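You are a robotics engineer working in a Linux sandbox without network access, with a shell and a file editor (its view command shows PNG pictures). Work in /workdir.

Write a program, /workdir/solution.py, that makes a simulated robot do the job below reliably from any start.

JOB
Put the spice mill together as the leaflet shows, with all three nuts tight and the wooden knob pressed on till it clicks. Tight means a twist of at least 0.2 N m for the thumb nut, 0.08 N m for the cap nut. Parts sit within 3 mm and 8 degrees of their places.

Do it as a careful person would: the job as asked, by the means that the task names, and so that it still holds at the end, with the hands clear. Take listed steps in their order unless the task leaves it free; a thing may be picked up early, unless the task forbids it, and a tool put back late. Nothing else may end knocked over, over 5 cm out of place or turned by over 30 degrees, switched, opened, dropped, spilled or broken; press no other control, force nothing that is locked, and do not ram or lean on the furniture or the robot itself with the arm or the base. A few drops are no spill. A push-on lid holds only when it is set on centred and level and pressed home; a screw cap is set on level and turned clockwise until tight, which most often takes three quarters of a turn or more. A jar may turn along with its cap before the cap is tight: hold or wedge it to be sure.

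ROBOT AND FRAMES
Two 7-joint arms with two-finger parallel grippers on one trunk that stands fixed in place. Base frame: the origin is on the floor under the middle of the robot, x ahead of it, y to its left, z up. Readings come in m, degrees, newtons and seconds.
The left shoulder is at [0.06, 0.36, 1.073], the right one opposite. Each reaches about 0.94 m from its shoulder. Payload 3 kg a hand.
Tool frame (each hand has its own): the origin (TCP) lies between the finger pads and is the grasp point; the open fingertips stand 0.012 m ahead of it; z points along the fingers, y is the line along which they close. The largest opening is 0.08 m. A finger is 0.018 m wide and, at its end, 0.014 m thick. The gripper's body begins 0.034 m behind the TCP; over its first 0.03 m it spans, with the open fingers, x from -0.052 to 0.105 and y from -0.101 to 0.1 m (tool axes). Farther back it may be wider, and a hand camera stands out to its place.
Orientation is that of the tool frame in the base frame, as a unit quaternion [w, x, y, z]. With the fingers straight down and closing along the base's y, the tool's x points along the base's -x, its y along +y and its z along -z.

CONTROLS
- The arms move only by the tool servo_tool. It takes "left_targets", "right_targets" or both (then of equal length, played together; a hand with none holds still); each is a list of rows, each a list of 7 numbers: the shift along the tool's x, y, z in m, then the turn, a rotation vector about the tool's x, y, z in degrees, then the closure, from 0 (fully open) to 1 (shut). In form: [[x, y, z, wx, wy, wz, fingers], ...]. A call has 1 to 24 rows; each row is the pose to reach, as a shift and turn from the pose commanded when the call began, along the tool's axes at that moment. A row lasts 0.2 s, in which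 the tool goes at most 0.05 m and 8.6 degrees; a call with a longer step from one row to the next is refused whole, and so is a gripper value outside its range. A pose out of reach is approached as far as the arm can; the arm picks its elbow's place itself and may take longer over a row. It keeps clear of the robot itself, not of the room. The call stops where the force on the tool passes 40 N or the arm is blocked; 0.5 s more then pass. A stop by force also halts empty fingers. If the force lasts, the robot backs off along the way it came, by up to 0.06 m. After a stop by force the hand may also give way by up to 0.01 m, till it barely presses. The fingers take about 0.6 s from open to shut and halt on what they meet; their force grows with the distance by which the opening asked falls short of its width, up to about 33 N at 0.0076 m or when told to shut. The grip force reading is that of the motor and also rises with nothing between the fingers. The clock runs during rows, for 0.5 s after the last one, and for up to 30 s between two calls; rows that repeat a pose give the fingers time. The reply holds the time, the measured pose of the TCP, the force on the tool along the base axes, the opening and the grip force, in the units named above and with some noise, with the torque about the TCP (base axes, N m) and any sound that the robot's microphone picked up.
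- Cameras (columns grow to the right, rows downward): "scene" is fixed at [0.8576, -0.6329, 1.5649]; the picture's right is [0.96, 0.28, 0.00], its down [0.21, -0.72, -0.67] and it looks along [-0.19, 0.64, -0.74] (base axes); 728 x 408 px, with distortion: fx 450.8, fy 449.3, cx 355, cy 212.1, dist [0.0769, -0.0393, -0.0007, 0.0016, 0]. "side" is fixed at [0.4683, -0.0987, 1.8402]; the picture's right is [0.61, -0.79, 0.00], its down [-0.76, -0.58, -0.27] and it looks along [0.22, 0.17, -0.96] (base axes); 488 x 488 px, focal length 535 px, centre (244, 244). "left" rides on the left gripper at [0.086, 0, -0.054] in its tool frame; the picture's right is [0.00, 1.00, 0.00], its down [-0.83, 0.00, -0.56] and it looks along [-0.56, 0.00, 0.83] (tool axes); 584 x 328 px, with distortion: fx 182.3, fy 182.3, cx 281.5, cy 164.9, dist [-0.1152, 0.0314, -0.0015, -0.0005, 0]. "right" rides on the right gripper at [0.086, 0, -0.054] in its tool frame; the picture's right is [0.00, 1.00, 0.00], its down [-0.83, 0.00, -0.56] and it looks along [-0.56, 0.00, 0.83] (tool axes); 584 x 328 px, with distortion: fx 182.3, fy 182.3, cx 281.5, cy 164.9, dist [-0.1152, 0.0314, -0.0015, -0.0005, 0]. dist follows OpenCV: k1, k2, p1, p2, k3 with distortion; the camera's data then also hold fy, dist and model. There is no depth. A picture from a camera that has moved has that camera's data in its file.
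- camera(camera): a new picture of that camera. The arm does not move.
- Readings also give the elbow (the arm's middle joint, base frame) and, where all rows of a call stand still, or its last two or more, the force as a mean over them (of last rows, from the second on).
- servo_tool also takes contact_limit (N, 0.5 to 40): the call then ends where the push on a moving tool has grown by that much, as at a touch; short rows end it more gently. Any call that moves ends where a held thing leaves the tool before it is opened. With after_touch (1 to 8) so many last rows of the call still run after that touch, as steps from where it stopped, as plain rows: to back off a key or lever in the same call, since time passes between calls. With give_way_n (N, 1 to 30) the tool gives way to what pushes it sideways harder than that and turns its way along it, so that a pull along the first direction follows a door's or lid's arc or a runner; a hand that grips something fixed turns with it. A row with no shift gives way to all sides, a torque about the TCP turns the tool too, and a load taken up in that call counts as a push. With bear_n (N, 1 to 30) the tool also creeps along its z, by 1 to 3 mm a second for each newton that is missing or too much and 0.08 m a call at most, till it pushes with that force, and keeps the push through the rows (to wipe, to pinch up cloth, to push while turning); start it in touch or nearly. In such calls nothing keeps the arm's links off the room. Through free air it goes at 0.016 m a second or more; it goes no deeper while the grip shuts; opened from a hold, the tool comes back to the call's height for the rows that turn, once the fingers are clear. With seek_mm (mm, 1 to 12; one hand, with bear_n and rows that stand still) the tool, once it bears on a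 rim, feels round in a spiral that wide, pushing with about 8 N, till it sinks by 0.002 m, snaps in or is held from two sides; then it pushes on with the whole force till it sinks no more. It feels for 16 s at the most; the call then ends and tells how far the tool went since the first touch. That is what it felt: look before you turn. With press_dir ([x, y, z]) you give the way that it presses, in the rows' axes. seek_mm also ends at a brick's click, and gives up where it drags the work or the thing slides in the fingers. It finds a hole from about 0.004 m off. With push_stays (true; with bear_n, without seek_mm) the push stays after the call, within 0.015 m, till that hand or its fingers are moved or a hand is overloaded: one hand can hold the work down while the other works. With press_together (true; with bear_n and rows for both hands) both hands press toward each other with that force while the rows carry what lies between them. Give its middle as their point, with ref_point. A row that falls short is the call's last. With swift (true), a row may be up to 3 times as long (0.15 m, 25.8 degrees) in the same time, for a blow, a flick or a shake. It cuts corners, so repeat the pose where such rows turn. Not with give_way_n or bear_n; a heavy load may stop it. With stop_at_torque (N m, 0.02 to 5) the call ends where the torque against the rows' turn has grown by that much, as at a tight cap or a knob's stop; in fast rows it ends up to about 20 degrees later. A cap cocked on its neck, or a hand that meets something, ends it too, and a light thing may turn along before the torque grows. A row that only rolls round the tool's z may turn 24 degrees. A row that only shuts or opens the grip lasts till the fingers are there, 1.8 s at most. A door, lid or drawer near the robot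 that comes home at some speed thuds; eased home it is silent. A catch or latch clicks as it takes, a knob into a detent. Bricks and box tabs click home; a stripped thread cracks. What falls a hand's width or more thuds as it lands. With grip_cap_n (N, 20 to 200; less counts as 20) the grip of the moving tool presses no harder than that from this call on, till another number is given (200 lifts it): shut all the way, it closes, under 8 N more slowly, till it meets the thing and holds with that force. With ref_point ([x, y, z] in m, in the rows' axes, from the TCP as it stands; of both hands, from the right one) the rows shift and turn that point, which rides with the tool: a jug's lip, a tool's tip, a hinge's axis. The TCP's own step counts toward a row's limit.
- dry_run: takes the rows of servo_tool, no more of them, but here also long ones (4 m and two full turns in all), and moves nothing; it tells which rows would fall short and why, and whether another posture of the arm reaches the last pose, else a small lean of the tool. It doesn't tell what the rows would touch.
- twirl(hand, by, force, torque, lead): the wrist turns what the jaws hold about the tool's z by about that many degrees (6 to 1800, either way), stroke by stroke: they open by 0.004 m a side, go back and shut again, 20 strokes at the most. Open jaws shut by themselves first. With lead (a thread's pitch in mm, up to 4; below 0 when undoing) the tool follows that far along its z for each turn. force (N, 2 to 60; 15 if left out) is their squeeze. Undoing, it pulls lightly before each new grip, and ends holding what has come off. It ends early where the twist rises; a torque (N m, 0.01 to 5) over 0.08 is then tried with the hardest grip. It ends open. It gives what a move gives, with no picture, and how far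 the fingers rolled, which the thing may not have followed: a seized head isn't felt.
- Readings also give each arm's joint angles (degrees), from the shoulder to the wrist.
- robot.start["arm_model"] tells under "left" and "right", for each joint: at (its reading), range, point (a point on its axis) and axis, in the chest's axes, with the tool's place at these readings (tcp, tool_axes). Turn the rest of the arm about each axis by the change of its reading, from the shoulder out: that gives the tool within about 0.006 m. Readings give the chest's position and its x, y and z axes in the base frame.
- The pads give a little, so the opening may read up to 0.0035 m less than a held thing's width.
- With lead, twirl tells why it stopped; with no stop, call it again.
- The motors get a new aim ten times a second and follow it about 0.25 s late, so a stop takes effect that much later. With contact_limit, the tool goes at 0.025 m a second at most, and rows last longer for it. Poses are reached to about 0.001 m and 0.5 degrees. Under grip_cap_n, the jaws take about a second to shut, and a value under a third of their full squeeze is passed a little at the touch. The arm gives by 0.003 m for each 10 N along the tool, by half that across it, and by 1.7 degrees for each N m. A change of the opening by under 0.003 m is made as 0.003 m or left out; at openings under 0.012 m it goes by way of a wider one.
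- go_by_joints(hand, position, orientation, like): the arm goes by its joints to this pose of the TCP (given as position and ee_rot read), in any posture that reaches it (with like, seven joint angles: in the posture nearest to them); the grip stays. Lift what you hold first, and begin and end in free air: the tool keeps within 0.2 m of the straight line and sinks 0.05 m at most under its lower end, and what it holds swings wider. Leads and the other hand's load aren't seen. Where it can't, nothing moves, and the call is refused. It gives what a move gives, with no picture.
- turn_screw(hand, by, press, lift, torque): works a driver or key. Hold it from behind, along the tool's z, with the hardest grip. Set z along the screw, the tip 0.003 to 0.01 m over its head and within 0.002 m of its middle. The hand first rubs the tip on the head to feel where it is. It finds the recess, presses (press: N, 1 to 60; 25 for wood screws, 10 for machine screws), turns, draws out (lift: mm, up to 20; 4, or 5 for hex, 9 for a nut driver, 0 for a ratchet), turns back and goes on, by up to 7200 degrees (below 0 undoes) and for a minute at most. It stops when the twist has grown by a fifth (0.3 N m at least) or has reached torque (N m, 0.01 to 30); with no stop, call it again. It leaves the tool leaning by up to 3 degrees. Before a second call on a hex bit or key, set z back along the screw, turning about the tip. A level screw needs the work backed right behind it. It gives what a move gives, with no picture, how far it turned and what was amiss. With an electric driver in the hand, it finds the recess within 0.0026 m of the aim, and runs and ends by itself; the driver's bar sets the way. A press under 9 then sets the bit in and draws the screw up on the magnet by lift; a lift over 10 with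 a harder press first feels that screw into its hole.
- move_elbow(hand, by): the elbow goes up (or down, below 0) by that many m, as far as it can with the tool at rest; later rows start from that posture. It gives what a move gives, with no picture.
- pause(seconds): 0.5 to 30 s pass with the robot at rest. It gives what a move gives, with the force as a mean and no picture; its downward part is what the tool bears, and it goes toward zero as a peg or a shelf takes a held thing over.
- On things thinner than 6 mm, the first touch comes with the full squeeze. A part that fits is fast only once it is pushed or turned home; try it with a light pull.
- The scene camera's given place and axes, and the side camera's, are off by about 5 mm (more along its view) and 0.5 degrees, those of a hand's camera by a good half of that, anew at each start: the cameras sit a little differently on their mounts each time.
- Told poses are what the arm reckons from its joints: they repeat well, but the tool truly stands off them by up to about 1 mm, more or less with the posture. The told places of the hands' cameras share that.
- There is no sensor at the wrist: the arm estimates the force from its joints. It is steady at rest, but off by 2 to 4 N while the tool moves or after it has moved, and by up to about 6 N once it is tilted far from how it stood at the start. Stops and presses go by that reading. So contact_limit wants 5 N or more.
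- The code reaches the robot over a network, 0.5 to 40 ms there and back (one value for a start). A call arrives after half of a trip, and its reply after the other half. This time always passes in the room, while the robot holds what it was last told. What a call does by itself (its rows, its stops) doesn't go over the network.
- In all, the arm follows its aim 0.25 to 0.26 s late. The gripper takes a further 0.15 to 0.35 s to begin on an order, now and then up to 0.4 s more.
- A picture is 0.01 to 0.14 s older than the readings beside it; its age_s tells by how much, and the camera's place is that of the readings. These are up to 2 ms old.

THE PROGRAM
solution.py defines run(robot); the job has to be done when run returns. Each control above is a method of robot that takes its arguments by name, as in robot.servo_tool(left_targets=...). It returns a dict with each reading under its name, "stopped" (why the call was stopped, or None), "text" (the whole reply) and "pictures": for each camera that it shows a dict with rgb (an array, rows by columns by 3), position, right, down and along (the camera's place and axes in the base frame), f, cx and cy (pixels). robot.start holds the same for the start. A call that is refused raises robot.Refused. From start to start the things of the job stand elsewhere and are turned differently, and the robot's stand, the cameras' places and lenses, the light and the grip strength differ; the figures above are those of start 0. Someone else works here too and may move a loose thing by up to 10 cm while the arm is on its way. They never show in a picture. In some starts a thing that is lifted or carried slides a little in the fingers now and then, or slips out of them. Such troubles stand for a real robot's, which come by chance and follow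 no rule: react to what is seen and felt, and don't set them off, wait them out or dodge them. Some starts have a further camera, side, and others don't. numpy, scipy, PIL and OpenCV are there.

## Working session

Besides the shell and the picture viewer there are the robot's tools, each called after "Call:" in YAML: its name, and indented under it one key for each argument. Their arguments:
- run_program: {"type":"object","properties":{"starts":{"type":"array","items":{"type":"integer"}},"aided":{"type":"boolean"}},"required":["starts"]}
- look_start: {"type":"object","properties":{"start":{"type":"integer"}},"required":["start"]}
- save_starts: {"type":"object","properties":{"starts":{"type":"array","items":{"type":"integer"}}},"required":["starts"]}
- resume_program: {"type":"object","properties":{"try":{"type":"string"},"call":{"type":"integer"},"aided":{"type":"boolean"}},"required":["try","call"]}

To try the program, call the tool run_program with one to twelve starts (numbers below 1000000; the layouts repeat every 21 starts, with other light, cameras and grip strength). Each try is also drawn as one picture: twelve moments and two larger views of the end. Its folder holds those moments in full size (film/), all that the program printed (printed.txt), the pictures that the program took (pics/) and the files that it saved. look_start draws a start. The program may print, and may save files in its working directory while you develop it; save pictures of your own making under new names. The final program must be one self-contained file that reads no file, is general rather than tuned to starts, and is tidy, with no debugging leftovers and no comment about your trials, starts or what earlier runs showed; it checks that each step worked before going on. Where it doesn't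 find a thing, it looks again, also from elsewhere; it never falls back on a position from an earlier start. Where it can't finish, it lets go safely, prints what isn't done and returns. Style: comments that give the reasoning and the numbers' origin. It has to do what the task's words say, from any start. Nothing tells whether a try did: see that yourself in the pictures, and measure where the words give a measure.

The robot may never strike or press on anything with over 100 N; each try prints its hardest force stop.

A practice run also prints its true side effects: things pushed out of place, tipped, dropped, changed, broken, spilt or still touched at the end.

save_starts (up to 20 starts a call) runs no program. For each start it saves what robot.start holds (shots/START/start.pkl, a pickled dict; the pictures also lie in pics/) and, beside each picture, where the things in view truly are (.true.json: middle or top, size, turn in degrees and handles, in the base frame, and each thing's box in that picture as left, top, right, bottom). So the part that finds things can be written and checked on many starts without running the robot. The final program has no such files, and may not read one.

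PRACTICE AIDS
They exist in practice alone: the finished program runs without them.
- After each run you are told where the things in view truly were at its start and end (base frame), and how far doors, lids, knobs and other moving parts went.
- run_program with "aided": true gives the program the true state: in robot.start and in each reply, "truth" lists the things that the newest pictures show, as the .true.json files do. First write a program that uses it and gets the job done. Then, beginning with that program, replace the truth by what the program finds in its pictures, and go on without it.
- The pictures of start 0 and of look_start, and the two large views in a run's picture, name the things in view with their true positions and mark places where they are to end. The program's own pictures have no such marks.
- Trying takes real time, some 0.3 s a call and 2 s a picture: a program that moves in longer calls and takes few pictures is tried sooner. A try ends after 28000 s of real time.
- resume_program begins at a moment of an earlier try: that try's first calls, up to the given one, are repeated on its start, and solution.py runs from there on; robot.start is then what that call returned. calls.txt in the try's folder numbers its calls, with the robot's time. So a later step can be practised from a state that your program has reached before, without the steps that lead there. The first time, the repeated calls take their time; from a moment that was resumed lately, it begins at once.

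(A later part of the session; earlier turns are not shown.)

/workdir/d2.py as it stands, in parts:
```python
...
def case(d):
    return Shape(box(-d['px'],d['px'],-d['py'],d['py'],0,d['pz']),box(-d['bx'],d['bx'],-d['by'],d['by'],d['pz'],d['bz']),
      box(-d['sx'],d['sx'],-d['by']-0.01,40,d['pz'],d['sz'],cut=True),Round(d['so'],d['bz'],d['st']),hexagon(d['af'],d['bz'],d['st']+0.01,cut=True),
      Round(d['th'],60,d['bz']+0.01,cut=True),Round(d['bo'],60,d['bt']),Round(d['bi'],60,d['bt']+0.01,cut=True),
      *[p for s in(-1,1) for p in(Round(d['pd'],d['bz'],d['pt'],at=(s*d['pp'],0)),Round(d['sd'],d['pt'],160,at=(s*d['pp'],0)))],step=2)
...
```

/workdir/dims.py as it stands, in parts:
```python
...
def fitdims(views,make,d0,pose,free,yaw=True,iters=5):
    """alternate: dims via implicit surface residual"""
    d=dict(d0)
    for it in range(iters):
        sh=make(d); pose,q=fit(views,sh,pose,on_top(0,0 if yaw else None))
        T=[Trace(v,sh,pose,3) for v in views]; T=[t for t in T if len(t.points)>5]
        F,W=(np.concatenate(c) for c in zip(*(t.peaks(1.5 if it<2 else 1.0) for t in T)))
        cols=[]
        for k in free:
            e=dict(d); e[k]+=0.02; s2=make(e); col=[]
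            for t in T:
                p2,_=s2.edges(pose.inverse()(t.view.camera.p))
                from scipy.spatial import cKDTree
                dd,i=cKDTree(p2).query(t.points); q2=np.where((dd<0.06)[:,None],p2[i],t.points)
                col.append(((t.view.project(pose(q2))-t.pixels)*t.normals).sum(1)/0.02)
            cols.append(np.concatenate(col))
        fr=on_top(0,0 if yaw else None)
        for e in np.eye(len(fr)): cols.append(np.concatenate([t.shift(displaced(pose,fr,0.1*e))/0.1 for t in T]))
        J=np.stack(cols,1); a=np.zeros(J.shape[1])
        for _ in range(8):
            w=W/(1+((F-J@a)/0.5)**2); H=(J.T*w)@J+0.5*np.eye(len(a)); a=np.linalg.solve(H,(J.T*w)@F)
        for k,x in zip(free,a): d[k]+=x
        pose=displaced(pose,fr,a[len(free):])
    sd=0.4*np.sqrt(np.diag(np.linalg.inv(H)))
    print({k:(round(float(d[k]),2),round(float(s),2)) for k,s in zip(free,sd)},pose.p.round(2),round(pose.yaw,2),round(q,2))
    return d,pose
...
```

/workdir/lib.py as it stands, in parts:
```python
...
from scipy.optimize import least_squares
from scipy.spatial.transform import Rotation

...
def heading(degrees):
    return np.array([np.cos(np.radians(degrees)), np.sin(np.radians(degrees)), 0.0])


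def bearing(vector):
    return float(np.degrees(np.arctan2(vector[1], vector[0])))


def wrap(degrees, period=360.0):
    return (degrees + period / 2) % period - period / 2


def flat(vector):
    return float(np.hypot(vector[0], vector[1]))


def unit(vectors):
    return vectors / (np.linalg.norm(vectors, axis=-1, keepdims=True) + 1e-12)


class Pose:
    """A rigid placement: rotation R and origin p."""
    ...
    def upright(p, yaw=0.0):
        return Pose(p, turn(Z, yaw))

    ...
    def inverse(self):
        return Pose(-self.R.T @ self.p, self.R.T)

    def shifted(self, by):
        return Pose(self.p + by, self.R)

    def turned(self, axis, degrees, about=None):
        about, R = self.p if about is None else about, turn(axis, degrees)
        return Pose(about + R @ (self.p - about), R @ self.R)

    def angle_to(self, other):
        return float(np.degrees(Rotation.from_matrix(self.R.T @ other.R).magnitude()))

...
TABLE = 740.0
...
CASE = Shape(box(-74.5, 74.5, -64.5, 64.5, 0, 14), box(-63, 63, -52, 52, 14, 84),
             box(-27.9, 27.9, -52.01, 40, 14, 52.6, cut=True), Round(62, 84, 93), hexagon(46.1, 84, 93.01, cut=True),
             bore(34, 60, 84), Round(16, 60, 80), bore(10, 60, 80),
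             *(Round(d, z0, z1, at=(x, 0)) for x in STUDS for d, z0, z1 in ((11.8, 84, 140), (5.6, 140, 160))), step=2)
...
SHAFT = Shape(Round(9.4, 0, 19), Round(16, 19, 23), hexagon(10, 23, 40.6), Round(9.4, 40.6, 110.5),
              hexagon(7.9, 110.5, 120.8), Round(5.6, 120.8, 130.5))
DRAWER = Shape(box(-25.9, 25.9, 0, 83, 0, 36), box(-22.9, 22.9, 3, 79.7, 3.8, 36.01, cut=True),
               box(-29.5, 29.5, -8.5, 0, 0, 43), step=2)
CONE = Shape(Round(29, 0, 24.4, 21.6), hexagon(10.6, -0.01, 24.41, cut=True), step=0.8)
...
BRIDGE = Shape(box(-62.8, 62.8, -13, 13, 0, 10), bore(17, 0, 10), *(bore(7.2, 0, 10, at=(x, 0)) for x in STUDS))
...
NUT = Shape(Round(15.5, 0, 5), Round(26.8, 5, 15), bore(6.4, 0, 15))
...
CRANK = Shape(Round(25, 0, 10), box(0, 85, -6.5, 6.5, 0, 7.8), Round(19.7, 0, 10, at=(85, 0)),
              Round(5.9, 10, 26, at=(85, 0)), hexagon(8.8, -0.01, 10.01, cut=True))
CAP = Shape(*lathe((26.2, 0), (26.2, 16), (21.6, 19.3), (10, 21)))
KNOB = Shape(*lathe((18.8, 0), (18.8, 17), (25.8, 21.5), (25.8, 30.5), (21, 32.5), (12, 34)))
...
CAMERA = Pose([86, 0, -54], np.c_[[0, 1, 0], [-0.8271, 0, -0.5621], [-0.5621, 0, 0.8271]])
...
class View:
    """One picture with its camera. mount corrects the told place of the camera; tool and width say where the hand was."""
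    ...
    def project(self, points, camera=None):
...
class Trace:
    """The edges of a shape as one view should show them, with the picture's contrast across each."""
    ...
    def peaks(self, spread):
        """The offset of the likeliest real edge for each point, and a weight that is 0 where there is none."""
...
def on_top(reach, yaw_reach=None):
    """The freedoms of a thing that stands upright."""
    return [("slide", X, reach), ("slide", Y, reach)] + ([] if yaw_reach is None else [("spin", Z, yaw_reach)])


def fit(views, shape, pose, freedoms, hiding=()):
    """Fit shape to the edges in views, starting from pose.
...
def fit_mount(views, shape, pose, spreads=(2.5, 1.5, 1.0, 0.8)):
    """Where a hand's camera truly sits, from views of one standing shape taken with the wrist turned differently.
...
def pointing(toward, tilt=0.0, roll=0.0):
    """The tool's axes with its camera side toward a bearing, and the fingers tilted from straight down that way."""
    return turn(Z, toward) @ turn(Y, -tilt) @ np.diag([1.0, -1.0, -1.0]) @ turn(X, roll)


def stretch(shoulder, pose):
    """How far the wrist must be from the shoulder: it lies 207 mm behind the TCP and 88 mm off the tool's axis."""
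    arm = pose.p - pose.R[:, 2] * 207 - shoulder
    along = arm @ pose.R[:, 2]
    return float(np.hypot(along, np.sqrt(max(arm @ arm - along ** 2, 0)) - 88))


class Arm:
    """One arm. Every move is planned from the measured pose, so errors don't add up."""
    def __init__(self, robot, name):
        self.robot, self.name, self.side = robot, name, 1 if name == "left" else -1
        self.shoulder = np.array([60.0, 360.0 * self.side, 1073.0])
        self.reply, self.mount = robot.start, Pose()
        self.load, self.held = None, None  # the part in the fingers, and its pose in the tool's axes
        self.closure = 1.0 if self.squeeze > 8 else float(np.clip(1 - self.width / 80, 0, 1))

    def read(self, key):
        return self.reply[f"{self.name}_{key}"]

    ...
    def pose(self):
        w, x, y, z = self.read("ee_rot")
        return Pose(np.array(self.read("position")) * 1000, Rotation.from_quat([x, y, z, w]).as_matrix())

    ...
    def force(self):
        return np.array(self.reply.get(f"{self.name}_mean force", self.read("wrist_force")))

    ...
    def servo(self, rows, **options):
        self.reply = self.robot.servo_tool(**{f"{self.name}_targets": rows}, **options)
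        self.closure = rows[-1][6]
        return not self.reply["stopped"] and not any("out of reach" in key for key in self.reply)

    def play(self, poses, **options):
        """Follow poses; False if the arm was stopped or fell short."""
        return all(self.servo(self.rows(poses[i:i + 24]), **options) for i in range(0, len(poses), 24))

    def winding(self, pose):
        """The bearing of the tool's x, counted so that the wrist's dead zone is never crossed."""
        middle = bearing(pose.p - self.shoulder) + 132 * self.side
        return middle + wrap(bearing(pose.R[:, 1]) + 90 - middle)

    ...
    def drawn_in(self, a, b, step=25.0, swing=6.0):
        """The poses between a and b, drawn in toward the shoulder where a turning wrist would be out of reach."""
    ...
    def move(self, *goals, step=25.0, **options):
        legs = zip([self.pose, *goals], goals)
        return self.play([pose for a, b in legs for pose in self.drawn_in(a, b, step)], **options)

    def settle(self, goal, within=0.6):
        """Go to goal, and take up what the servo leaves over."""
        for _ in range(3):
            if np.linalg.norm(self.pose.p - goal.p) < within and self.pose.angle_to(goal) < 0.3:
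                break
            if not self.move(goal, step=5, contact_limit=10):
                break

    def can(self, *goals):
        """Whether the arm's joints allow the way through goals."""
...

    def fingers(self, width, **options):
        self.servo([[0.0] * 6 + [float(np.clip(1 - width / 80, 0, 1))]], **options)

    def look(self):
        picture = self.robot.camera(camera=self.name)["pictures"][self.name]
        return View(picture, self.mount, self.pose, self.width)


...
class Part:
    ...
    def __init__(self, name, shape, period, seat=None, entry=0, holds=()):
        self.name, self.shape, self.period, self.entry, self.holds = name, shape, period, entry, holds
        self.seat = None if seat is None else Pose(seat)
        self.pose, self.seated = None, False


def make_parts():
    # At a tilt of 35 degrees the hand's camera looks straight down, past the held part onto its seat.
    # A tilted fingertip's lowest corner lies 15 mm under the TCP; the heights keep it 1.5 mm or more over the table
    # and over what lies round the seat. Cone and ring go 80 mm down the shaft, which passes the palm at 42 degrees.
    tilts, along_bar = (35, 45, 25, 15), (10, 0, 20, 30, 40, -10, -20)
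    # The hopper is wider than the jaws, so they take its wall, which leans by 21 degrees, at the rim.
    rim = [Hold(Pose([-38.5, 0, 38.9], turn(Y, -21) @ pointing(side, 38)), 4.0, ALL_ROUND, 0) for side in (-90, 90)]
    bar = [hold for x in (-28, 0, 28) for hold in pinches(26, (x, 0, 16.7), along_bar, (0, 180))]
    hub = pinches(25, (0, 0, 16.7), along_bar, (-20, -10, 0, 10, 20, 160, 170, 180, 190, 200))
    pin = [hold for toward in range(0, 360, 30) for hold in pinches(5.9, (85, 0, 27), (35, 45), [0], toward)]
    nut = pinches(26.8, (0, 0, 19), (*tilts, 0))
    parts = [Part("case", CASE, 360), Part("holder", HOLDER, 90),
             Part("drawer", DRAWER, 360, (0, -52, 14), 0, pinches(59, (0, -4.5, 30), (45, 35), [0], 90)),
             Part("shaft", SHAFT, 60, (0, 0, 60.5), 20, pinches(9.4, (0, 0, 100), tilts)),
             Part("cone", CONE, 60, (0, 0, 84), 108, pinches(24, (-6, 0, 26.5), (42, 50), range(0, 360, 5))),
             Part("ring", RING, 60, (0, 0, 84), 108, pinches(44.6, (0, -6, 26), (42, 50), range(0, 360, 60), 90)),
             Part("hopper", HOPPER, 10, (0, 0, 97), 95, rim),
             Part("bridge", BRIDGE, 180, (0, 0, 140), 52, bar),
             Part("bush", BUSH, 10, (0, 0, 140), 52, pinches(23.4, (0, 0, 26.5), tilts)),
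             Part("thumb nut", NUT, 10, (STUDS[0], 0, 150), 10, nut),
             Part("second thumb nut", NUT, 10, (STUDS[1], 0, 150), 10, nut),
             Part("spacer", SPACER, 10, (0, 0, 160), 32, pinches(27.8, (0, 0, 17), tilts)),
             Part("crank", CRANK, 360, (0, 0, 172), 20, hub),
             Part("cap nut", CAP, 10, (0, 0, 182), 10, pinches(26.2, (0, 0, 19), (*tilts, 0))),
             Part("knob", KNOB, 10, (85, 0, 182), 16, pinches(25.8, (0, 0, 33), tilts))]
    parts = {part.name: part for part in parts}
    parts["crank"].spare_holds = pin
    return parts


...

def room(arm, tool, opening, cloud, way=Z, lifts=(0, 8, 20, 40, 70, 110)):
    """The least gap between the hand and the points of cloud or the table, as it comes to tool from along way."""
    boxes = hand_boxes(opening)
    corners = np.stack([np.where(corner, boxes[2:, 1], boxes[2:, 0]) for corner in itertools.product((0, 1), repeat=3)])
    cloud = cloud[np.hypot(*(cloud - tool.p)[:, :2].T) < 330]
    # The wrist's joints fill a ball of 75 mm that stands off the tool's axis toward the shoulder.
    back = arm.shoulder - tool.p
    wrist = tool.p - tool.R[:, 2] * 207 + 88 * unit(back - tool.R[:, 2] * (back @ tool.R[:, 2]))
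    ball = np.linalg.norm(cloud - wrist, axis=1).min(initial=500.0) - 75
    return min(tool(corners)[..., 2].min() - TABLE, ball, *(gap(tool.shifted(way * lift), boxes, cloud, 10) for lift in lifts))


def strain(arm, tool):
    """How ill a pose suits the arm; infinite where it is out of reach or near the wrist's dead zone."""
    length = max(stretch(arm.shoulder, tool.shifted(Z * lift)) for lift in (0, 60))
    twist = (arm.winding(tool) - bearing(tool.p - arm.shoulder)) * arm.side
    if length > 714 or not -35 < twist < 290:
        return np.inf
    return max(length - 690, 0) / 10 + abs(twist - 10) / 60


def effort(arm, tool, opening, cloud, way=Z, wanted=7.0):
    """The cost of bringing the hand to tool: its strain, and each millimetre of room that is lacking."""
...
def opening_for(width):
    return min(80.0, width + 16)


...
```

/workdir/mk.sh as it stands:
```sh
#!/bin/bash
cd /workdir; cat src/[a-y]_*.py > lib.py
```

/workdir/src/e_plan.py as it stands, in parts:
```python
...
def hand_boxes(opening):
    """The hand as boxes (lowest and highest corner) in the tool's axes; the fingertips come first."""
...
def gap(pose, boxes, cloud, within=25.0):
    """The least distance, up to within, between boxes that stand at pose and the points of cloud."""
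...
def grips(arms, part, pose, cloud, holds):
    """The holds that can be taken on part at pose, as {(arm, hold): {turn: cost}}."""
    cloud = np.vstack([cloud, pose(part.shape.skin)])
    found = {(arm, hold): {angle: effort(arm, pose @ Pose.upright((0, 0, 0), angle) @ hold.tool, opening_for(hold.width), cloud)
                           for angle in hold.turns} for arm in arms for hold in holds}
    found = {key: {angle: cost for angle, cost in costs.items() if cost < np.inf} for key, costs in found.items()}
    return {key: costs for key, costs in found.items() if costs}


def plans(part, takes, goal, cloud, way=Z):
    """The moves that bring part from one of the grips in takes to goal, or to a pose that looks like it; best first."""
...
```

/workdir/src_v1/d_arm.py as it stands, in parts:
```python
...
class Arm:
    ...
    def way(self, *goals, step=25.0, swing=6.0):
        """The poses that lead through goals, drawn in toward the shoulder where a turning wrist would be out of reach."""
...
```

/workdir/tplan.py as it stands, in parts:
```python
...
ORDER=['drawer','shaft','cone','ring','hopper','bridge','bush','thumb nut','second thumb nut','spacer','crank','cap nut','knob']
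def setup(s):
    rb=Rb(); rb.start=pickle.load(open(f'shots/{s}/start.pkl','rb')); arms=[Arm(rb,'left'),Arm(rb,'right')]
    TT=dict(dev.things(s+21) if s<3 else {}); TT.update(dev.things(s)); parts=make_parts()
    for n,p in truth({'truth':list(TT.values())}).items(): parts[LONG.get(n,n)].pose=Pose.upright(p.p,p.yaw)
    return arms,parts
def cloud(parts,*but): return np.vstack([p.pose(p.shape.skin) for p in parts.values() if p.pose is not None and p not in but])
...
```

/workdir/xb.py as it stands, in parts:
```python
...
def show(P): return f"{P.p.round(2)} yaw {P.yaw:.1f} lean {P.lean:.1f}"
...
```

```bash
cd /workdir && python - <<'E'
s=open('src/e_plan.py').read()
s=s.replace("    cloud = np.vstack([cloud, pose(part.shape.skin)])\n","    holds = [hold for hold in holds if gap(hold.tool, hand_boxes(0)[8:], part.shape.skin) > 3]\n")
open('src/e_plan.py','w').write(s)
E
./mk.sh; cat > tplan2.py <<'E'
exec(open('tplan.py').read().split("if __name__")[0])
for s in range(21):
    arms,parts=setup(s); case=parts['case'].pose
    for n in ORDER[:5]: parts[n].pose=case@parts[n].seat
    p=parts['bridge']; C=cloud(parts,p); nrm=p.pose.R[:,1]*-np.sign(p.pose.R[0,1])
    res=[]
    for d in range(0,130,10):
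        P=p.pose.shifted(nrm*d); tk=grips(arms,p,P,C,p.holds)
        near=min((gap(P,np.array([[BRIDGE.low,BRIDGE.high]]),q.pose(q.shape.skin),99),q.name) for q in parts.values() if q is not p and q.pose is not None)
        if tk: res.append((d,round(near[0]),near[1],bool(plans(p,tk,case@p.seat,C))))
        if len(res)>2: break
    print(s,show(p.pose),res)
E
python tplan2.py
```

```text
0 [ 839. -101.  740.] yaw -103.0 lean 0.0 [(0, 45, 'spacer', True), (10, 35, 'spacer', True), (20, 25, 'spacer', True)]
1 [ 817. -124.  740.] yaw -89.0 lean 0.0 [(0, 26, 'spacer', True), (10, 16, 'spacer', True), (20, 6, 'spacer', True)]
2 [ 836. -162.  740.] yaw -103.0 lean 0.0 [(0, 33, 'bush', True), (10, 28, 'bush', True), (20, 24, 'bush', True)]
3 [ 881. -144.  740.] yaw -89.0 lean 0.0 [(40, 6, 'bush', False), (50, 6, 'bush', True), (60, 6, 'bush', True)]
4 [ 837. -152.  740.] yaw -76.0 lean 0.0 [(20, 22, 'bush', False), (30, 12, 'bush', False), (40, 3, 'bush', True)]
5 [ 824. -135.  740.] yaw -97.0 lean 0.0 [(0, 33, 'spacer', False), (10, 23, 'spacer', False), (20, 13, 'spacer', False)]
6 [ 857. -100.  740.] yaw -103.0 lean 0.0 [(10, 32, 'bush', True), (20, 22, 'bush', False), (30, 12, 'bush', False)]
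7 [ 848. -106.  740.] yaw -94.0 lean 0.0 [(10, 32, 'bush', False), (20, 22, 'bush', False), (30, 12, 'bush', False)]
8 [ 822. -152.  740.] yaw -78.0 lean 0.0 [(0, 27, 'cap nut', True), (10, 21, 'cap nut', True), (20, 16, 'cap nut', True)]
9 [ 826. -152.  740.] yaw -89.0 lean 0.0 [(0, 36, 'thumb nut', True), (10, 26, 'thumb nut', True), (20, 18, 'thumb nut', True)]
10 [ 832. -150.  740.] yaw -91.0 lean 0.0 [(0, 36, 'thumb nut', False), (10, 28, 'thumb nut', False), (20, 20, 'thumb nut', False)]
11 [ 837. -158.  740.] yaw -109.0 lean 0.0 [(0, 27, 'thumb nut', True), (10, 18, 'thumb nut', True), (20, 9, 'thumb nut', True)]
12 [ 829. -134.  740.] yaw -96.0 lean 0.0 [(0, 33, 'bush', False), (10, 35, 'cap nut', False), (20, 34, 'cap nut', False)]
13 [ 855. -119.  740.] yaw -75.0 lean 0.0 [(40, 0, 'spacer', False), (50, 0, 'spacer', True), (60, 0, 'spacer', True)]
14 [ 844. -168.  740.] yaw -91.0 lean 0.0 [(0, 19, 'thumb nut', True), (10, 9, 'thumb nut', True), (20, 0, 'thumb nut', True)]
15 [ 817. -114.  740.] yaw -96.0 lean 0.0 [(0, 30, 'bush', False), (10, 20, 'bush', False), (20, 10, 'bush', False)]
16 [ 848. -149.  740.] yaw -83.0 lean 0.0 [(20, 29, 'second thumb nut', False), (30, 19, 'second thumb nut', False), (40, 9, 'second thumb nut', False)]
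17 [ 840. -125.  740.] yaw -92.0 lean 0.0 [(0, 39, 'thumb nut', True), (10, 37, 'thumb nut', True), (20, 37, 'thumb nut', True)]
18 [ 851. -103.  740.] yaw -91.0 lean 0.0 [(20, 35, 'spacer', False), (30, 25, 'spacer', False), (40, 15, 'spacer', False)]
19 [ 830. -116.  740.] yaw -97.0 lean 0.0 [(0, 34, 'spacer', False), (10, 24, 'spacer', False), (20, 14, 'spacer', False)]
20 [ 831. -149.  740.] yaw -70.0 lean 0.0 [(10, 38, 'cap nut', True), (20, 45, 'spacer', True), (30, 35, 'spacer', True)]
```

```bash
cd /workdir && cat > src/g_bench.py <<'E'


class Mishap(Exception):
    """A step went wrong in a way that another attempt may put right."""


class Bench:
    """What stands on the table, and the arms' moves among it."""

    def __init__(self, robot):
        self.robot, self.parts = robot, make_parts()
        self.arms, self.case = [Arm(robot, "left"), Arm(robot, "right")], self.parts["case"]
        self.working = list(self.arms)  # the arms that are not parked

    def standing(self, *but):
        return [part for part in self.parts.values() if part.pose is not None and part not in but]

    def cloud(self, *but):
        return np.vstack([np.zeros((0, 3)), *(part.pose(part.shape.skin) for part in self.standing(*but))])

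    def hiding(self, part, within=130):
        """The neighbours that may hide some of part."""
        return [(other.shape, other.pose) for other in self.standing(part) if flat(other.pose.p - part.pose.p) < within]

    def move_case(self, pose):
        """Take a new pose of the case; what is mounted on it goes along."""
        change = pose @ self.case.pose.inverse()
        for part in self.standing():
            if part.seated or part is self.case:
                part.pose = change @ part.pose

    def clearance(self, arm, tool, cloud):
        """The least gap between the hand with its load, at tool, and the points of cloud or the table."""
        cloud = cloud[cloud[:, 2] > tool.p[2] - 150]
        least = min(tool.p[2] - 15 - TABLE, gap(tool, hand_boxes(arm.width), cloud), wrist_gap(arm, tool, cloud))
        if arm.load:
            shape, pose = arm.load.shape, tool @ arm.held
            least = min(least, pose(shape.points)[:, 2].min() - TABLE, gap(pose, np.array([[shape.low, shape.high]]), cloud))
        return least

    def route(self, arm, start, goal):
        """The stations from start to goal: up, across at the lowest level that clears everything by 15 mm, and down."""
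        cloud = self.cloud(arm.load)
        for level in range(int(min(start.p[2], goal.p[2])), 1120, 15):
            a, b = (pose.shifted(Z * max(0, level - pose.p[2])) for pose in (start, goal))
            if all(self.clearance(arm, tool, cloud) >= 15 for tool in arm.drawn_in(a, b)):
                break
        return a, b, goal

    def travel(self, arm, goal):
        if arm not in self.working or len(self.working) > 1:
            for other in self.working:
                if other is not arm:
                    self.park(other)
            self.working = [arm]
        if not arm.move(*self.route(arm, arm.pose, goal)):
            raise Mishap(f"the {arm.name} arm was held up on its way")

    def park(self, arm):
        """Take the arm off the table, to its own side, and bring it into a plain posture if it has wandered from it."""
        toward = np.clip(arm.winding(arm.pose) * arm.side, 0, 180) * arm.side
        rest = Pose([500, 420 * arm.side, 1080], pointing(toward))
        arrived = arm.move(*self.route(arm, arm.pose, rest))
        joints = arm.read("joint angles")
        if not arrived or abs(joints[2]) > 70 or abs(joints[4]) > 70:
            arm.unwind(Pose(rest.p, pointing(180)))
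E
python - <<'E'
s=open('/workdir/src/e_plan.py').read()
a=s.index("def room("); b=s.index("def strain(")
s=s[:a]+'''def wrist_gap(arm, tool, cloud):
    """The wrist's joints fill a ball of 75 mm that stands off the tool's axis toward the shoulder."""
    back = arm.shoulder - tool.p
    wrist = tool.p - tool.R[:, 2] * 207 + 88 * unit(back - tool.R[:, 2] * (back @ tool.R[:, 2]))
    return float(np.linalg.norm(cloud - wrist, axis=1).min(initial=500.0)) - 75


def room(arm, tool, opening, cloud, way=Z):
    """The least gap between the hand and the points of cloud or the table, as it comes to tool from along way."""
    boxes = hand_boxes(opening)
    corners = np.stack([np.where(corner, boxes[8:, 1], boxes[8:, 0]) for corner in itertools.product((0, 1), repeat=3)])
    cloud = cloud[np.hypot(*(cloud - tool.p)[:, :2].T) < 330]
    gaps = [gap(tool.shifted(way * lift), boxes, cloud, 10) for lift in (0, 8, 20, 40, 70, 110)]
    return min(tool(corners)[..., 2].min() - TABLE, wrist_gap(arm, tool, cloud), *gaps)


'''+s[b:]
open('/workdir/src/e_plan.py','w').write(s)
s=open('/workdir/src/d_arm.py').read()
s=s.replace("    def fingers(",'''    def unwind(self, goal):
        """Go to goal by the joints, into the posture nearest to the one the arm started in."""
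        x, y, z, w = Rotation.from_matrix(goal.R).as_quat()
        self.reply = self.robot.go_by_joints(hand=self.name, position=[float(c) for c in goal.p / 1000],
                                             orientation=[float(c) for c in (w, x, y, z)], like=self.plain_posture)

    def fingers(''')
s=s.replace("        self.reply, self.mount = robot.start, Pose()\n","        self.reply, self.mount = robot.start, Pose()\n        self.plain_posture = [0.0, -5.0, 0.0, 120.0, 0.0, 65.0, 0.0]  # elbow up, wrist not rolled\n")
open('/workdir/src/d_arm.py','w').write(s)
E
cat > src/i_job.py <<'E'


def spiral(step, rings):
    """Offsets round a point, nearest first."""
    return [heading(360 * (k + 0.5 * ring) / (6 * ring)) * step * ring for ring in range(1, rings + 1) for k in range(6 * ring)]


class Job(Eyes):
    """The handling of the parts."""

    def feasible(self, part, options, lift):
        """The first of the plans in options that the arm's joints allow, tried from where the arm is and then from its rest."""
        for rested in (False, True):
            tried = []
            for plan in options:
                take, put = part.pose @ plan.grip, plan.goal @ plan.grip
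                if len(tried) == 8 or any(plan.arm is arm and take.angle_to(a) + put.angle_to(b) < 25 for arm, a, b in tried):
                    continue
                tried.append((plan.arm, take, put))
                if plan.arm.can(take.shifted(Z * 50), take, take.shifted(Z * 50), put.shifted(Z * lift), put):
                    return plan
            for arm in () if rested else {plan.arm for plan in options}:
                self.park(arm)
        return None

    def free_spots(self, part, cloud):
        """Places on the table where part can be set down with room round it, the best first."""
        spots = np.array([(x, y, TABLE) for x in range(630, 800, 20) for y in range(-320, 381, 20)], float)
        free = cKDTree(cloud[:, :2]).query(spots[:, :2])[0] - np.linalg.norm(part.shape.high - part.shape.low)[()] / 2
        merit = np.minimum(free, 50) - 0.05 * np.linalg.norm(spots - part.pose.p, axis=1)
        chosen = []
        for index in np.argsort(-merit):
            if free[index] > 5 and all(flat(spots[index] - spot) > 50 for spot in chosen):
                chosen.append(spots[index])
        return chosen

    def staging(self, part, takes, seat, way, keep_clear=()):
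        """A plan that sets part down at a free spot from which it can be brought to seat."""
        cloud = self.cloud(part)
        middle = (part.shape.low + part.shape.high) / 2 * [1, 1, 0]
        spins = sorted(range(0, part.period, 20), key=lambda spin: abs(wrap(spin, part.period)))
        best = None
        for spot in self.free_spots(part, np.vstack([cloud, *keep_clear])):
            options = []
            for spin in spins if part.period > 90 else [0]:
                goal = Pose.upright(spot, part.pose.yaw + spin) @ Pose(-middle)
                first = plans(part, takes, goal, cloud)
                if first:
                    second = plans(part, grips(self.arms, part, goal, cloud, part.holds), seat, cloud, way) if seat else first
                    if second:
                        options.append((first[0].cost + second[0].cost, first))
            for _, first in sorted(options, key=lambda option: option[0])[:3]:
                best = self.feasible(part, first, 50)
                if best:
                    return best
        raise Mishap(f"there is no place to set the {part.name} down")

    def pick(self, part, plan):
        """Take part as plan says. False if it stands elsewhere than was thought, so that it needs a new plan."""
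        arm, thought = plan.arm, part.pose
        arm.fingers(opening_for(plan.width))
        self.travel(arm, (part.pose @ plan.grip).shifted(Z * 48))
        self.confirm(arm, part, 6)
        if flat(part.pose.p - thought.p) > 4 or abs(wrap(part.pose.yaw - thought.yaw)) > 4:
            return False
        for height in (22, 0):
            if not arm.move((part.pose @ plan.grip).shifted(Z * height), step=5, contact_limit=7):
                raise Mishap(f"the fingers met something on their way to the {part.name}")
            self.confirm(arm, part, 1.5)
        arm.settle(part.pose @ plan.grip)
        arm.fingers(0)
        if abs(arm.width - plan.width) > 2.5:
            raise Mishap(f"the fingers did not get the {part.name}")
        # The pads have drawn the part to their middle and, if it has flats, into line with them.
        held = arm.pose.inverse() @ part.pose
        arm.load, arm.held, part.pose = part, held.shifted(Y * (plan.grip.inverse().p[1] - held.p[1])), None
        self.carry(arm, arm.pose.shifted(Z * 25))
        return True

    def carry(self, arm, goal, limit=10):
        """Move the held part slowly, through a tight place."""
        if not arm.move(goal, step=5, contact_limit=limit):
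            raise Mishap(f"the {arm.load.name} was held up or lost")

    def release(self, arm, way=Z, by=50):
        """Open the jaws a little and draw the hand away."""
        part, arm.load = arm.load, None
        part.pose = arm.pose @ arm.held
        arm.fingers(arm.width + 6)
        if not arm.move(arm.pose.shifted(way * by), step=5, contact_limit=10):
            raise Mishap(f"the hand caught on something as it left the {part.name}")

    def lower(self, arm, tool, beyond=2.5):
        """Go down to tool until something bears the part; returns how far over tool that was."""
        for _ in range(4):
            before = arm.pose.p[2]
            arm.move(tool.shifted(-Z * beyond), step=4, contact_limit=6)
            if arm.width < 1.5:
                raise Mishap(f"the {arm.load.name} was lost")
            if arm.pose.p[2] < tool.p[2] + 1 or arm.pose.p[2] > before - 0.6:
                break
        return arm.pose.p[2] - tool.p[2]

    def set_down(self, arm, goal):
        """Stand the held part on the table."""
        part, tool = arm.load, goal @ arm.held.inverse()
        self.travel(arm, tool.shifted(Z * 30))
        self.lower(arm, tool, 1.0)
        self.release(arm)
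        part.pose = Pose.upright([*part.pose.p[:2], TABLE], part.pose.yaw)

    def insert(self, arm, seat, short=0.0):
        """Lower the held part onto seat, given in the case's axes, or to short over it."""
        part = arm.load
        self.travel(arm, (self.case.pose @ seat @ arm.held.inverse()).shifted(Z * (part.entry + 8)))
        self.sight(arm)
        goal = self.case.pose @ seat
        tool = goal @ arm.held.inverse()
        over, offset, spin = part.entry, np.zeros(3), 0
        offsets, spins = spiral(0.9, 3), [10, -10, 20, -20, 30]
        while True:
            aim = tool.turned(Z, spin, goal.p).shifted(offset)
            arm.settle(aim.shifted(Z * (over + 2)), 0.5)
            over = self.lower(arm, aim)
            self.note("insert", arm, part, over, offset, spin)
            if over < short + 2:
                return
            if not offsets:
                raise Mishap(f"the {part.name} does not go onto its place")
            arm.move(arm.pose.shifted(Z * 2))
            if part.key is not None and abs(over - part.key) < 3 and spins:
                spin = spins.pop(0)
            else:
                offset, spin = offsets.pop(0), 0

    def slide_in(self, arm, seat):
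        """Slide the held drawer into its slot, and push it home."""
        drawer = arm.load
        self.travel(arm, self.case.pose @ seat.shifted(-Y * 90 + Z * 12) @ arm.held.inverse())
        self.sight(arm)
        # The slot is hardly 1.5 mm higher than the drawer, so its far end, tipped down by a degree, rides in on the base plate.
        tipped = seat.shifted(Z * 0.8).turned(X, -1.0)
        for across, up in ((0, 0), (0.9, 0), (-0.9, 0), (0, -1), (0, 1), (1.8, 0), (-1.8, 0), (1, -1), (-1, -1), (1, 1), (-1, 1), (0, 2), (0, -2)):
            def tool(out):
                return self.case.pose @ tipped.shifted(X * across - Y * out + Z * up) @ arm.held.inverse()
            arm.settle(tool(86), 0.5)
            entered = arm.move(tool(72), step=2.5, contact_limit=6)
            self.note("slide", arm, drawer, entered, across, up)
            if arm.width < 1.5:
                raise Mishap("the drawer was lost")
            if entered:
                break
        else:
            raise Mishap("the drawer does not go into its slot")
        # The fingers stand 10 mm ahead of the drawer's front panel, so they let go 14 mm out.
        arm.move(self.case.pose @ seat.shifted(X * across - Y * 14 + Z * (up + 0.2)) @ arm.held.inverse(), step=4, contact_limit=7)
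        self.note("slid", arm, drawer, (self.case.pose @ seat).inverse()((arm.pose @ arm.held).p))
        into = self.case.pose.R[:, 1]
        self.release(arm, -into, 40)
        arm.fingers(36)
        home = self.case.pose @ seat @ Pose([0, -8.5 - 14.9, 36], pointing(90, 45))
        arm.move(home.shifted(-into * 35))
        arm.move(home.shifted(into * 1.5), step=3, contact_limit=6)
        out = (home.p - arm.pose.p) @ into
        self.note("pushed", arm, drawer, out)
        drawer.pose = (self.case.pose @ seat).shifted(-into * max(out, 0))
        arm.move(arm.pose.shifted(-into * 25))
        if out > 2:
            raise Mishap("the drawer is not home")

    def fetch(self, part, seat, way=Z):
        """Get part into a hand, held so that it can go to seat; returns the plan."""
        for _ in range(8):
            cloud = self.cloud(part)
            takes = grips(self.arms, part, part.pose, cloud, part.holds)
            plan = self.feasible(part, plans(part, takes, seat, cloud, way), part.entry + 8)
            self.note("plan", part, plan)
            if plan:
                if self.pick(part, plan):
                    return plan
                continue
            takes.update(grips(self.arms, part, part.pose, cloud, part.spare_holds))
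            if takes:
                plan = self.staging(part, takes, seat, way)
                self.note("plan", part, plan)
                if self.pick(part, plan):
                    self.set_down(plan.arm, plan.goal)
            else:
                self.rake(part)
        raise Mishap(f"the {part.name} could not be taken")

    def mount(self, part):
        """Bring part to its seat and make it fast."""
        seat = part.seat
        if part.name in ("cone", "crank"):
            shaft = self.case.pose.inverse() @ self.parts["shaft"].pose
            seat = seat.turned(Z, wrap(shaft.yaw, 60))
        if part.name == "drawer":
            plan = self.fetch(part, self.case.pose @ seat.shifted(-Y * 14), -self.case.pose.R[:, 1])
            self.slide_in(plan.arm, seat)
        else:
            plan = self.fetch(part, self.case.pose @ seat)
            arm, seat = plan.arm, self.case.pose.inverse() @ plan.goal
            self.insert(arm, seat, part.short)
            if part.shape in (NUT, CAP):
                self.screw(arm, seat)
            elif part.shape is KNOB:
                self.press(arm, seat)
            self.release(arm)
            part.pose = self.case.pose @ seat
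        part.seated = True
E
cat > src/h_eyes.py <<'E'


def eye_pose(target, distance, toward, tilt):
    """The tool's pose that puts target in the middle of the hand camera's picture."""
    R = pointing(toward, tilt)
    return Pose(target - R @ (CAMERA.p + CAMERA.R[:, 2] * distance), R)


class Eyes(Bench):
    """Finding things with the hands' cameras."""

    def view_from(self, arm, pose):
        while stretch(arm.shoulder, pose) > 700:
            pose = pose.shifted(-5 * heading(bearing(pose.p - arm.shoulder)))
        self.travel(arm, pose)
        return arm.look()

    def calibrate(self, arm):
        """Find how the arm's camera truly sits on its mount, from four views of the case with the wrist turned differently."""
        case, out = self.case.pose, bearing(self.case.pose.p - arm.shoulder)
        views = [self.view_from(arm, eye_pose(case([0, 0, 100]), distance, out + twist * arm.side, tilt))
                 for twist, tilt, distance in ((180, 0, 210), (90, 0, 210), (0, 20, 220), (0, 45, 200))]
        # Each view alone finds the case off by the camera's shift, turned as the camera was.
        seen = [fit([view], CASE, case, [*on_top(10), ("slide", Z, 10)])[0].p for view in views]
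        solution = np.linalg.lstsq(np.vstack([np.c_[np.eye(3), -view.told.R] for view in views]), np.concatenate(seen), rcond=None)[0]
        for view in views:
            view.camera = view.told @ Pose(solution[3:])
        arm.mount, case, quality = fit_mount(views, CASE, Pose(solution[:3], case.R))
        self.note("mount", arm, case, quality)
        if quality < 0.6:
            raise Mishap("the case was not seen well")
        self.move_case(case)
        return views

    def confirm(self, arm, part, reach):
        """Look at part from where the hand is, and take its place from that picture."""
        yaw = None if part.period == 10 or part.shape is SHAFT else 30 if part.shape is CONE and reach > 3 else reach
        view = arm.look()
        pose, quality = fit([view], part.shape, part.pose, on_top(reach, yaw), self.hiding(part))
        self.note("confirm", view, part, pose, quality)
        if quality < 0.5:
            raise Mishap(f"the {part.name} is not where it was")
        part.pose = pose

    def sight(self, arm):
        """Measure the held part and the case in one picture, so that the camera's own errors cancel."""
        part, view, tool = arm.load, arm.look(), arm.pose
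        pads = unit(tool.R[:, 1] * [1, 1, 0])
        freedoms = [("slide", np.cross(pads, Z), 3), ("slide", pads, 1)] + [("spin", Z, 2)] * (part.shape in (CRANK, BRIDGE, DRAWER))
        pose, quality = fit([view], part.shape, tool @ arm.held, freedoms)
        case, case_quality = fit([view], CASE, self.case.pose, [*on_top(2, 0), ("slide", Z, 0)], [(part.shape, pose), *self.hiding(self.case, 100)])
        self.note("sight", view, arm, pose, quality, case, case_quality)
        if case_quality < 0.55:
            raise Mishap("the case is not where it was")
        self.move_case(case)
        arm.held = tool.inverse() @ pose
E
python - <<'E'
s=open('/workdir/src/e_plan.py').read()
s=s.replace("        self.pose, self.seated = None, False\n","        self.pose, self.seated = None, False\n        self.spare_holds, self.key, self.short = (), None, 0.0\n")
s=s.replace("    return parts\n","    parts['cone'].key, parts['crank'].key = 17, 9\n    for n in ('thumb nut','second thumb nut','cap nut'): parts[n].short = 6\n    parts['knob'].short = 8\n    return parts\n",1)
open('/workdir/src/e_plan.py','w').write(s)
s=open('/workdir/src/a_geom.py').read()
s=s.replace("from scipy.spatial.transform","from scipy.spatial import cKDTree\nfrom scipy.spatial.transform")
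open('/workdir/src/a_geom.py','w').write(s)
E
cat > dv.py <<'E'

# ---------- dev harness ----------
import json, pickle, time, traceback
NAMES={'mill case':('case',(0,0,0)),'spice drawer':('drawer',(0,-28,0)),'mill shaft':('shaft',(0,0,0)),'cone burr':('cone',(0,0,0)),'ring burr':('ring',(0,0,0)),
 'brass hopper':('hopper',(0,0,0)),'iron bridge':('bridge',(0,0,0)),'bronze bush':('bush',(0,0,0)),'spacer ring':('spacer',(0,0,0)),'crank arm':('crank',(-42,0,0)),
 'thumb nut':('thumb nut',(0,0,0)),'cap nut':('cap nut',(0,0,0)),'wooden knob':('knob',(0,0,0)),'shaft holder':('holder',(0,0,0)),'mill leaflet':('leaflet',(0,0,0))}
ORDER=['drawer','shaft','cone','ring','hopper','bridge','bush','thumb nut','second thumb nut','spacer','crank','cap nut','knob']
def truth(*rs):
    T={}; seen=set()
    for r in rs:
      for t in r.get('truth') or []:
        k=(t['name'],tuple(t['centre']))
        if t['name'] in NAMES and k not in seen:
            seen.add(k); n,off=NAMES[t['name']]
            P=Pose.upright([t['centre'][0]*1000,t['centre'][1]*1000,t['foot_top_z'][0]*1000],t['yaw'])@Pose(off); P.tilt=t['tilt']; P.top=t['foot_top_z'][1]*1000; P.raw=t
            T['second '+n if n in T and n=='thumb nut' else n]=P
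    return T
def show(P): return f"{P.p.round(1)} yaw {P.yaw:.1f} lean {P.lean:.1f}"
def keep(v,name):
    pickle.dump({k:(dict(p=x.p,R=x.R) if isinstance(x,Pose) else x) for k,x in v.__dict__.items() if k not in('smooth','cache')}|{'rgb':v.rgb.astype(np.uint8)},open(name+'.pkl','wb'))
def loadv(name):
    d=pickle.load(open(name if name.endswith('.pkl') else name+'.pkl','rb')); v=View.__new__(View)
    for k,x in d.items(): setattr(v,k,Pose(x['p'],x['R']) if isinstance(x,dict) else x)
    v.rgb=v.rgb.astype(np.float32); v.smooth=cv2.GaussianBlur(v.rgb,(0,0),0.6); return v
def overlay(v,items,name,s=3):
    im=cv2.resize(v.rgb.astype(np.uint8),None,fx=s,fy=s,interpolation=cv2.INTER_CUBIC)
    for sh,pose in items:
        t=Trace(v,sh,pose,3,[i for i in items if i[0] is not sh])
        if len(t.points)==0: continue
        f,w=t.peaks(1.0)
        for (a,b),k in zip((t.pixels+0.5)*s-0.5,w*(abs(f)<1)): cv2.circle(im,(int(round(a)),int(round(b))),1,(0,255,0) if k>0.2 else (255,0,255),-1)
    cv2.imwrite(name+'.png',im[...,::-1])
def state(a):
    r=a.reply; stop=(r['stopped'] or '').split(':',1)[-1][:50]
    extra={k:v for k,v in r.items() if not k.startswith(('left_','right_','chest','stop')) and k not in('t','text','pictures','truth','arm_model') and 'allow a turn' not in k}
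    return f"t={r['t']:.0f} p={a.pose.p.round(1)} F={a.force.round(1)} Mz={a.read('moment')[2]:.2f} w={a.width:.1f} g={a.squeeze} {stop} {extra or ''}"
COUNT=[0]
def note(self,what,*x):
    COUNT[0]+=1; n=COUNT[0]
    if what=='plan':
        p,q=x; print(f"plan {p.name} at {show(p.pose)}:",q and f"{q.arm.name} cost {q.cost:.1f} tilt {180-q.grip.lean:.0f} wind {q.arm.winding(p.pose@q.grip):.0f}->{q.arm.winding(q.goal@q.grip):.0f} goal {show(q.goal)} t={q.arm.reply['t']:.0f} J={np.round(q.arm.read('joint angles')).astype(int)}")
    elif what=='confirm':
        v,p,pose,q=x; print(f"  #{n} confirm {p.name} moved {(pose.p-p.pose.p)[:2].round(1)} {wrap(pose.yaw-p.pose.yaw):.1f} q {q:.2f}"); v.meta=(p.name,pose.p,pose.R); keep(v,f"v{n:03d}_confirm_{p.name}")
    elif what=='sight':
        v,a,pose,q,case,cq=x; p0=a.pose@a.held; print(f"  #{n} sight {a.load.name} moved {(pose.p-p0.p).round(1)} {wrap(pose.yaw-p0.yaw):.1f} q {q:.2f} | case {(case.p-self.case.pose.p).round(1)} {wrap(case.yaw-self.case.pose.yaw):.1f} q {cq:.2f} w={a.width:.1f}")
        v.meta=(a.load.name,p0.p,p0.R,case.p,case.R); keep(v,f"v{n:03d}_sight_{a.load.name}")
    elif what=='mount':
        a,case,q=x; print('mount',a.name,a.mount.p.round(2),Rotation.from_matrix(a.mount.R).as_rotvec(degrees=True).round(2),show(case),round(q,2))
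    else:
        print(' ',what,*[state(i) if isinstance(i,Arm) else i.name if isinstance(i,Part) else show(i) if isinstance(i,Pose) else np.round(i,2) if isinstance(i,(float,np.ndarray)) else i for i in x])
Bench.note=note
def alltruth(robot,*cams):
    rs=[]
    for c in cams or ('scene','side'):
        try: rs.append(robot.camera(camera=c))
        except robot.Refused: pass
    return truth(*rs)
def tell(job,*names,cams=()):
    T=alltruth(job.robot,*cams)
    for n in names:
        for m in T:
            if m.endswith(n.replace('second ','')):
                P=T[m]; C=T.get('case',job.case.pose); print('    truth',m,P.p.round(1),'tilt',P.tilt,'| in case',(C.inverse()@P).p.round(1),round(wrap(P.yaw-C.yaw)))
    return T
def true_survey(job,T,names=None):
    for n,p in job.parts.items():
        if not p.seated and n in T and (names is None or n in names) and 'thumb' not in n: p.pose=Pose.upright([*T[n].p[:2],TABLE+7*(n=='shaft')],T[n].yaw)
    loose=[T[n] for n in T if 'thumb' in n and T[n].p[2]<800]
    for n in('thumb nut','second thumb nut'):
        if not job.parts[n].seated and loose: P=loose.pop(0); job.parts[n].pose=Pose.upright([*P.p[:2],TABLE],P.yaw)
def dump(job,name):
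    pickle.dump(dict(parts={n:(p.pose and (p.pose.p,p.pose.R),p.seated) for n,p in job.parts.items()},arms=[(a.mount.p,a.mount.R,a.load and a.load.name,a.held and (a.held.p,a.held.R)) for a in job.arms],working=[a.name for a in job.working]),open(name+'.state','wb'))
    print('   dumped',name,'t',max(a.reply['t'] for a in job.arms))
def restore(job,d):
    for n,(P,s) in d['parts'].items():
        if n in job.parts: job.parts[n].pose=P and Pose(*P); job.parts[n].seated=s
    for a,(p,R,l,h) in zip(job.arms,d['arms']): a.mount=Pose(p,R); a.load=l and job.parts[l]; a.held=h and Pose(*h)
    job.working=[a for a in job.arms if a.name in d['working']]
E
cat > y1.py <<'E'
def screw(self,a,seat):
    part=a.load; axis=a.pose(a.held.p); P=a.pose; cloud=self.cloud(part)
    ok=lambda s: effort(a,P.turned(Z,s,axis).shifted(-Z*6),a.width+6,cloud)<np.inf
    hi=lo=0
    while hi<60 and ok(hi+5): hi+=5
    while lo>-60 and ok(lo-5): lo-=5
    print('stroke',lo,hi); now=0; w=a.width; total=0; tell(self,part.name,'crank')
    for i in range(40):
        H=a.pose; deg=lo-now; n=int(np.ceil(abs(deg)/7.5))
        if n:
            done=a.play([H.turned(Z,deg*k/n,axis) for k in range(1,n+1)],stop_at_torque=0.3); went=wrap(a.winding(a.pose)-a.winding(H)); total+=went; print('  turn',round(went),round(total),state(a))
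            T=tell(self,part.name,*(['crank'] if part.shape is CAP else []))
            if not done and went>-25 and i>1: break
            z=[p.p[2] for m,p in T.items() if m.endswith(part.name.replace('second ','')) and flat(p.p-axis)<10]
            if z: P=Pose([*P.p[:2],z[0]+19.3],P.R)
            if part.shape is CAP and total<-800: break
        a.fingers(w+6); now=hi; a.move(P.turned(Z,hi,axis)); a.settle(P.turned(Z,hi,axis)); a.fingers(0)
Job.screw=screw
def press(self,a,seat):
    for d in range(1,14,2):
        a.move((self.case.pose@seat@a.held.inverse()).shifted(Z*(8-d)),step=1); a.servo([[0]*6+[1]]*3); print('  press',d,state(a))
        if a.reply['stopped']: break
    tell(self,'knob','crank','case')
Job.press=press
def run(robot):
    job=Job(robot); L,R=job.arms; T=truth(robot.start); true_survey(job,T)
    for a in (R,L):
        job.calibrate(a); T.update(alltruth(robot,a.name)); true_survey(job,T,[n for n in T if n!='case'])
    print([n for n,p in job.parts.items() if p.pose is None], T['leaflet'].raw if 'leaflet' in T else None)
    for n in ORDER:
        p=job.parts[n]
        for attempt in range(3):
            try: job.mount(p); tell(job,n); dump(job,n); break
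            except Mishap as e:
                print('MISHAP',e,[state(a) for a in job.working]); a=job.working[0]
                if a.load and a.width>1.5: tell(job,n); return
                a.load=None; a.fingers(60); a.move(a.pose.shifted(Z*40)); T=tell(job,n); true_survey(job,T,[n])
                if T[n].tilt>10: return
E
./mk.sh; cat lib.py dv.py y1.py > solution.py; python -c "import solution"
```

```text
(no output)
```

Call:
run_program:
  starts: [9]
  aided: true

```text
start 9: the program crashed; ended at 76 s after 50 calls; force stops 0; side effects: none; picture: runs/021_start9/film.png
truly, at the start (base frame, m): mill case middle [0.755, 0.069, 0.82], turned -78.0 degrees; spice drawer middle [0.715, 0.216, 0.761], turned -81.0 degrees; mill shaft middle [0.827, 0.252, 0.813], turned -81.0 degrees; cone burr middle [0.758, 0.294, 0.752], turned -63.0 degrees; ring burr middle [0.599, 0.306, 0.75], turned -68.0 degrees; brass hopper middle [0.873, 0.372, 0.761], turned -53.0 degrees; iron bridge middle [0.826, -0.152, 0.745], turned -89.0 degrees; bronze bush middle [0.641, -0.026, 0.75], turned -105.0 degrees; spacer ring middle [0.756, -0.172, 0.746], turned -95.0 degrees; crank arm middle [0.676, -0.133, 0.753], turned -114.0 degrees; thumb nut middle [0.768, -0.232, 0.748], turned -91.0 degrees; thumb nut middle [0.803, -0.341, 0.748], turned -78.0 degrees; cap nut middle [0.878, -0.292, 0.751], turned -114.0 degrees; wooden knob middle [0.578, -0.151, 0.757], turned -100.0 degrees; shaft holder middle [0.827, 0.252, 0.753], turned -81.0 degrees
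truly, at the end (base frame, m): mill case middle [0.755, 0.069, 0.82], turned -78.0 degrees; spice drawer middle [0.732, 0.065, 0.775], turned -78.0 degrees; mill shaft middle [0.827, 0.252, 0.813], turned -81.0 degrees; cone burr middle [0.758, 0.294, 0.752], turned -63.0 degrees; ring burr middle [0.599, 0.306, 0.75], turned -68.0 degrees; brass hopper middle [0.873, 0.372, 0.761], turned -53.0 degrees; iron bridge middle [0.826, -0.152, 0.745], turned -89.0 degrees; bronze bush middle [0.641, -0.026, 0.75], turned -105.0 degrees; spacer ring middle [0.756, -0.172, 0.746], turned -95.0 degrees; crank arm middle [0.676, -0.133, 0.753], turned -114.0 degrees; thumb nut middle [0.768, -0.232, 0.748], turned -91.0 degrees; thumb nut middle [0.803, -0.341, 0.748], turned -78.0 degrees; cap nut middle [0.878, -0.292, 0.751], turned -114.0 degrees; wooden knob middle [0.578, -0.151, 0.757], turned -100.0 degrees; shaft holder middle [0.827, 0.252, 0.753], turned -81.0 degrees; mill leaflet middle [1.002, 0.069, 0.873], turned -88.0 degrees
mount right [3.44 1.78 3.55] [0.   0.13 0.27] [756.5  68.8 737.8] yaw -78.8 lean 0.0 0.9
mount left [ 0.09 -2.54  3.15] [-0.07 -0.07  0.12] [755.3  70.1 740. ] yaw -78.4 lean 0.0 0.91
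[] {'name': 'mill leaflet', 'centre': [1.002, 0.069, 0.873], 'size': [0.42, 0.193, 0.265], 'yaw': -88.0, 'tilt': 0, 'foot_top_z': [0.74, 1.005]}
plan drawer at [687.3 211.6 740. ] yaw -81.0 lean 0.0: left cost 2.1 tilt 45 wind 9->12 goal [690.7  56.9 754. ] yaw -78.4 lean 0.0 t=39 J=[  31   30  -16  118  -41  -15 -138]
  #4 confirm drawer moved [-0.8 -0.3] 0.4 q 0.60
  #5 confirm drawer moved [0.7 0.6] -0.2 q 0.61
  #6 confirm drawer moved [-1.2 -1. ] 0.0 q 0.55
  #7 sight drawer moved [1.3 0.3 0. ] 1.0 q 0.49 | case [ 1.4 -0.2  0.4] -0.0 q 0.91 w=59.7
  slide t=61 p=[630.   43.9 785. ] F=[-0.5  1.7  1.1] Mz=-0.14 w=59.7 g=22.9   drawer True 0 0
  slid t=64 p=[685.6  55.8 784. ] F=[-0.6 -0.3 -0.3] Mz=-0.18 w=59.7 g=22.8   drawer [ -0.39 -14.7   -0.49]
  pushed t=73 p=[680.9  53.7 790.4] F=[-1.8  1.1  1. ] Mz=-0.37 w=35.7 g=0.1  the force on the tool changed by as much as was a  drawer 2.1
MISHAP the drawer is not home ['t=74 p=[656.1  50.1 790.6] F=[1.7 0.6 1.7] Mz=-0.21 w=35.7 g=0.0  ']
    truth drawer [704.6  59.2 754. ] tilt 0 | in case [ -0.9 -51.3  14. ] 0
plan drawer at [704.6  59.2 740. ] yaw -78.0 lean 0.0: None
Traceback (most recent call last):
  File "solution.py", line 1121, in run
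    try: job.mount(p); tell(job,n); dump(job,n); break
         ~~~~~~~~~^^^
  File "solution.py", line 998, in mount
    plan = self.fetch(part, self.case.pose @ seat.shifted(-Y * 14), -self.case.pose.R[:, 1])
  File "solution.py", line 988, in fetch
    self.rake(part)
    ^^^^^^^^^
AttributeError: 'Job' object has no attribute 'rake'
```

```bash
cd /workdir && cat > ov.py <<'E'
import sys
exec(open('lib.py').read()+open('dv.py').read())
parts=make_parts(); ims=[]
for f in sys.argv[1:]:
    v=loadv(f); p=parts[v.meta[0]]; P=Pose(*v.meta[1:3]); P,q=fit([v],p.shape,P,on_top(2,1)); print(f,show(P),q)
    overlay(v,[(p.shape,P)],'tmp/o',4); im=cv2.imread('tmp/o.png'); c=v.project(P((p.shape.low+p.shape.high)/2))*4
    im=cv2.copyMakeBorder(im,400,400,400,400,0); x,y=int(c[0])+400,int(c[1])+400; ims.append(im[y-380:y+380,x-300:x+300])
cv2.imwrite('tmp/o.png',np.hstack(ims))
E
python ov.py runs/021_start9/v004*.pkl runs/021_start9/v006*.pkl runs/021_start9/v007*.pkl
```

```text
runs/021_start9/v004_confirm_drawer.pkl [685.9 211.3 740. ] yaw -80.6 lean 0.0 0.5853499174118042
runs/021_start9/v006_confirm_drawer.pkl [686.1 210.9 740. ] yaw -80.7 lean 0.0 0.5374160408973694
runs/021_start9/v007_sight_drawer.pkl [617.8  41.2 765. ] yaw -77.3 lean 0.5 0.5585008859634399
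```

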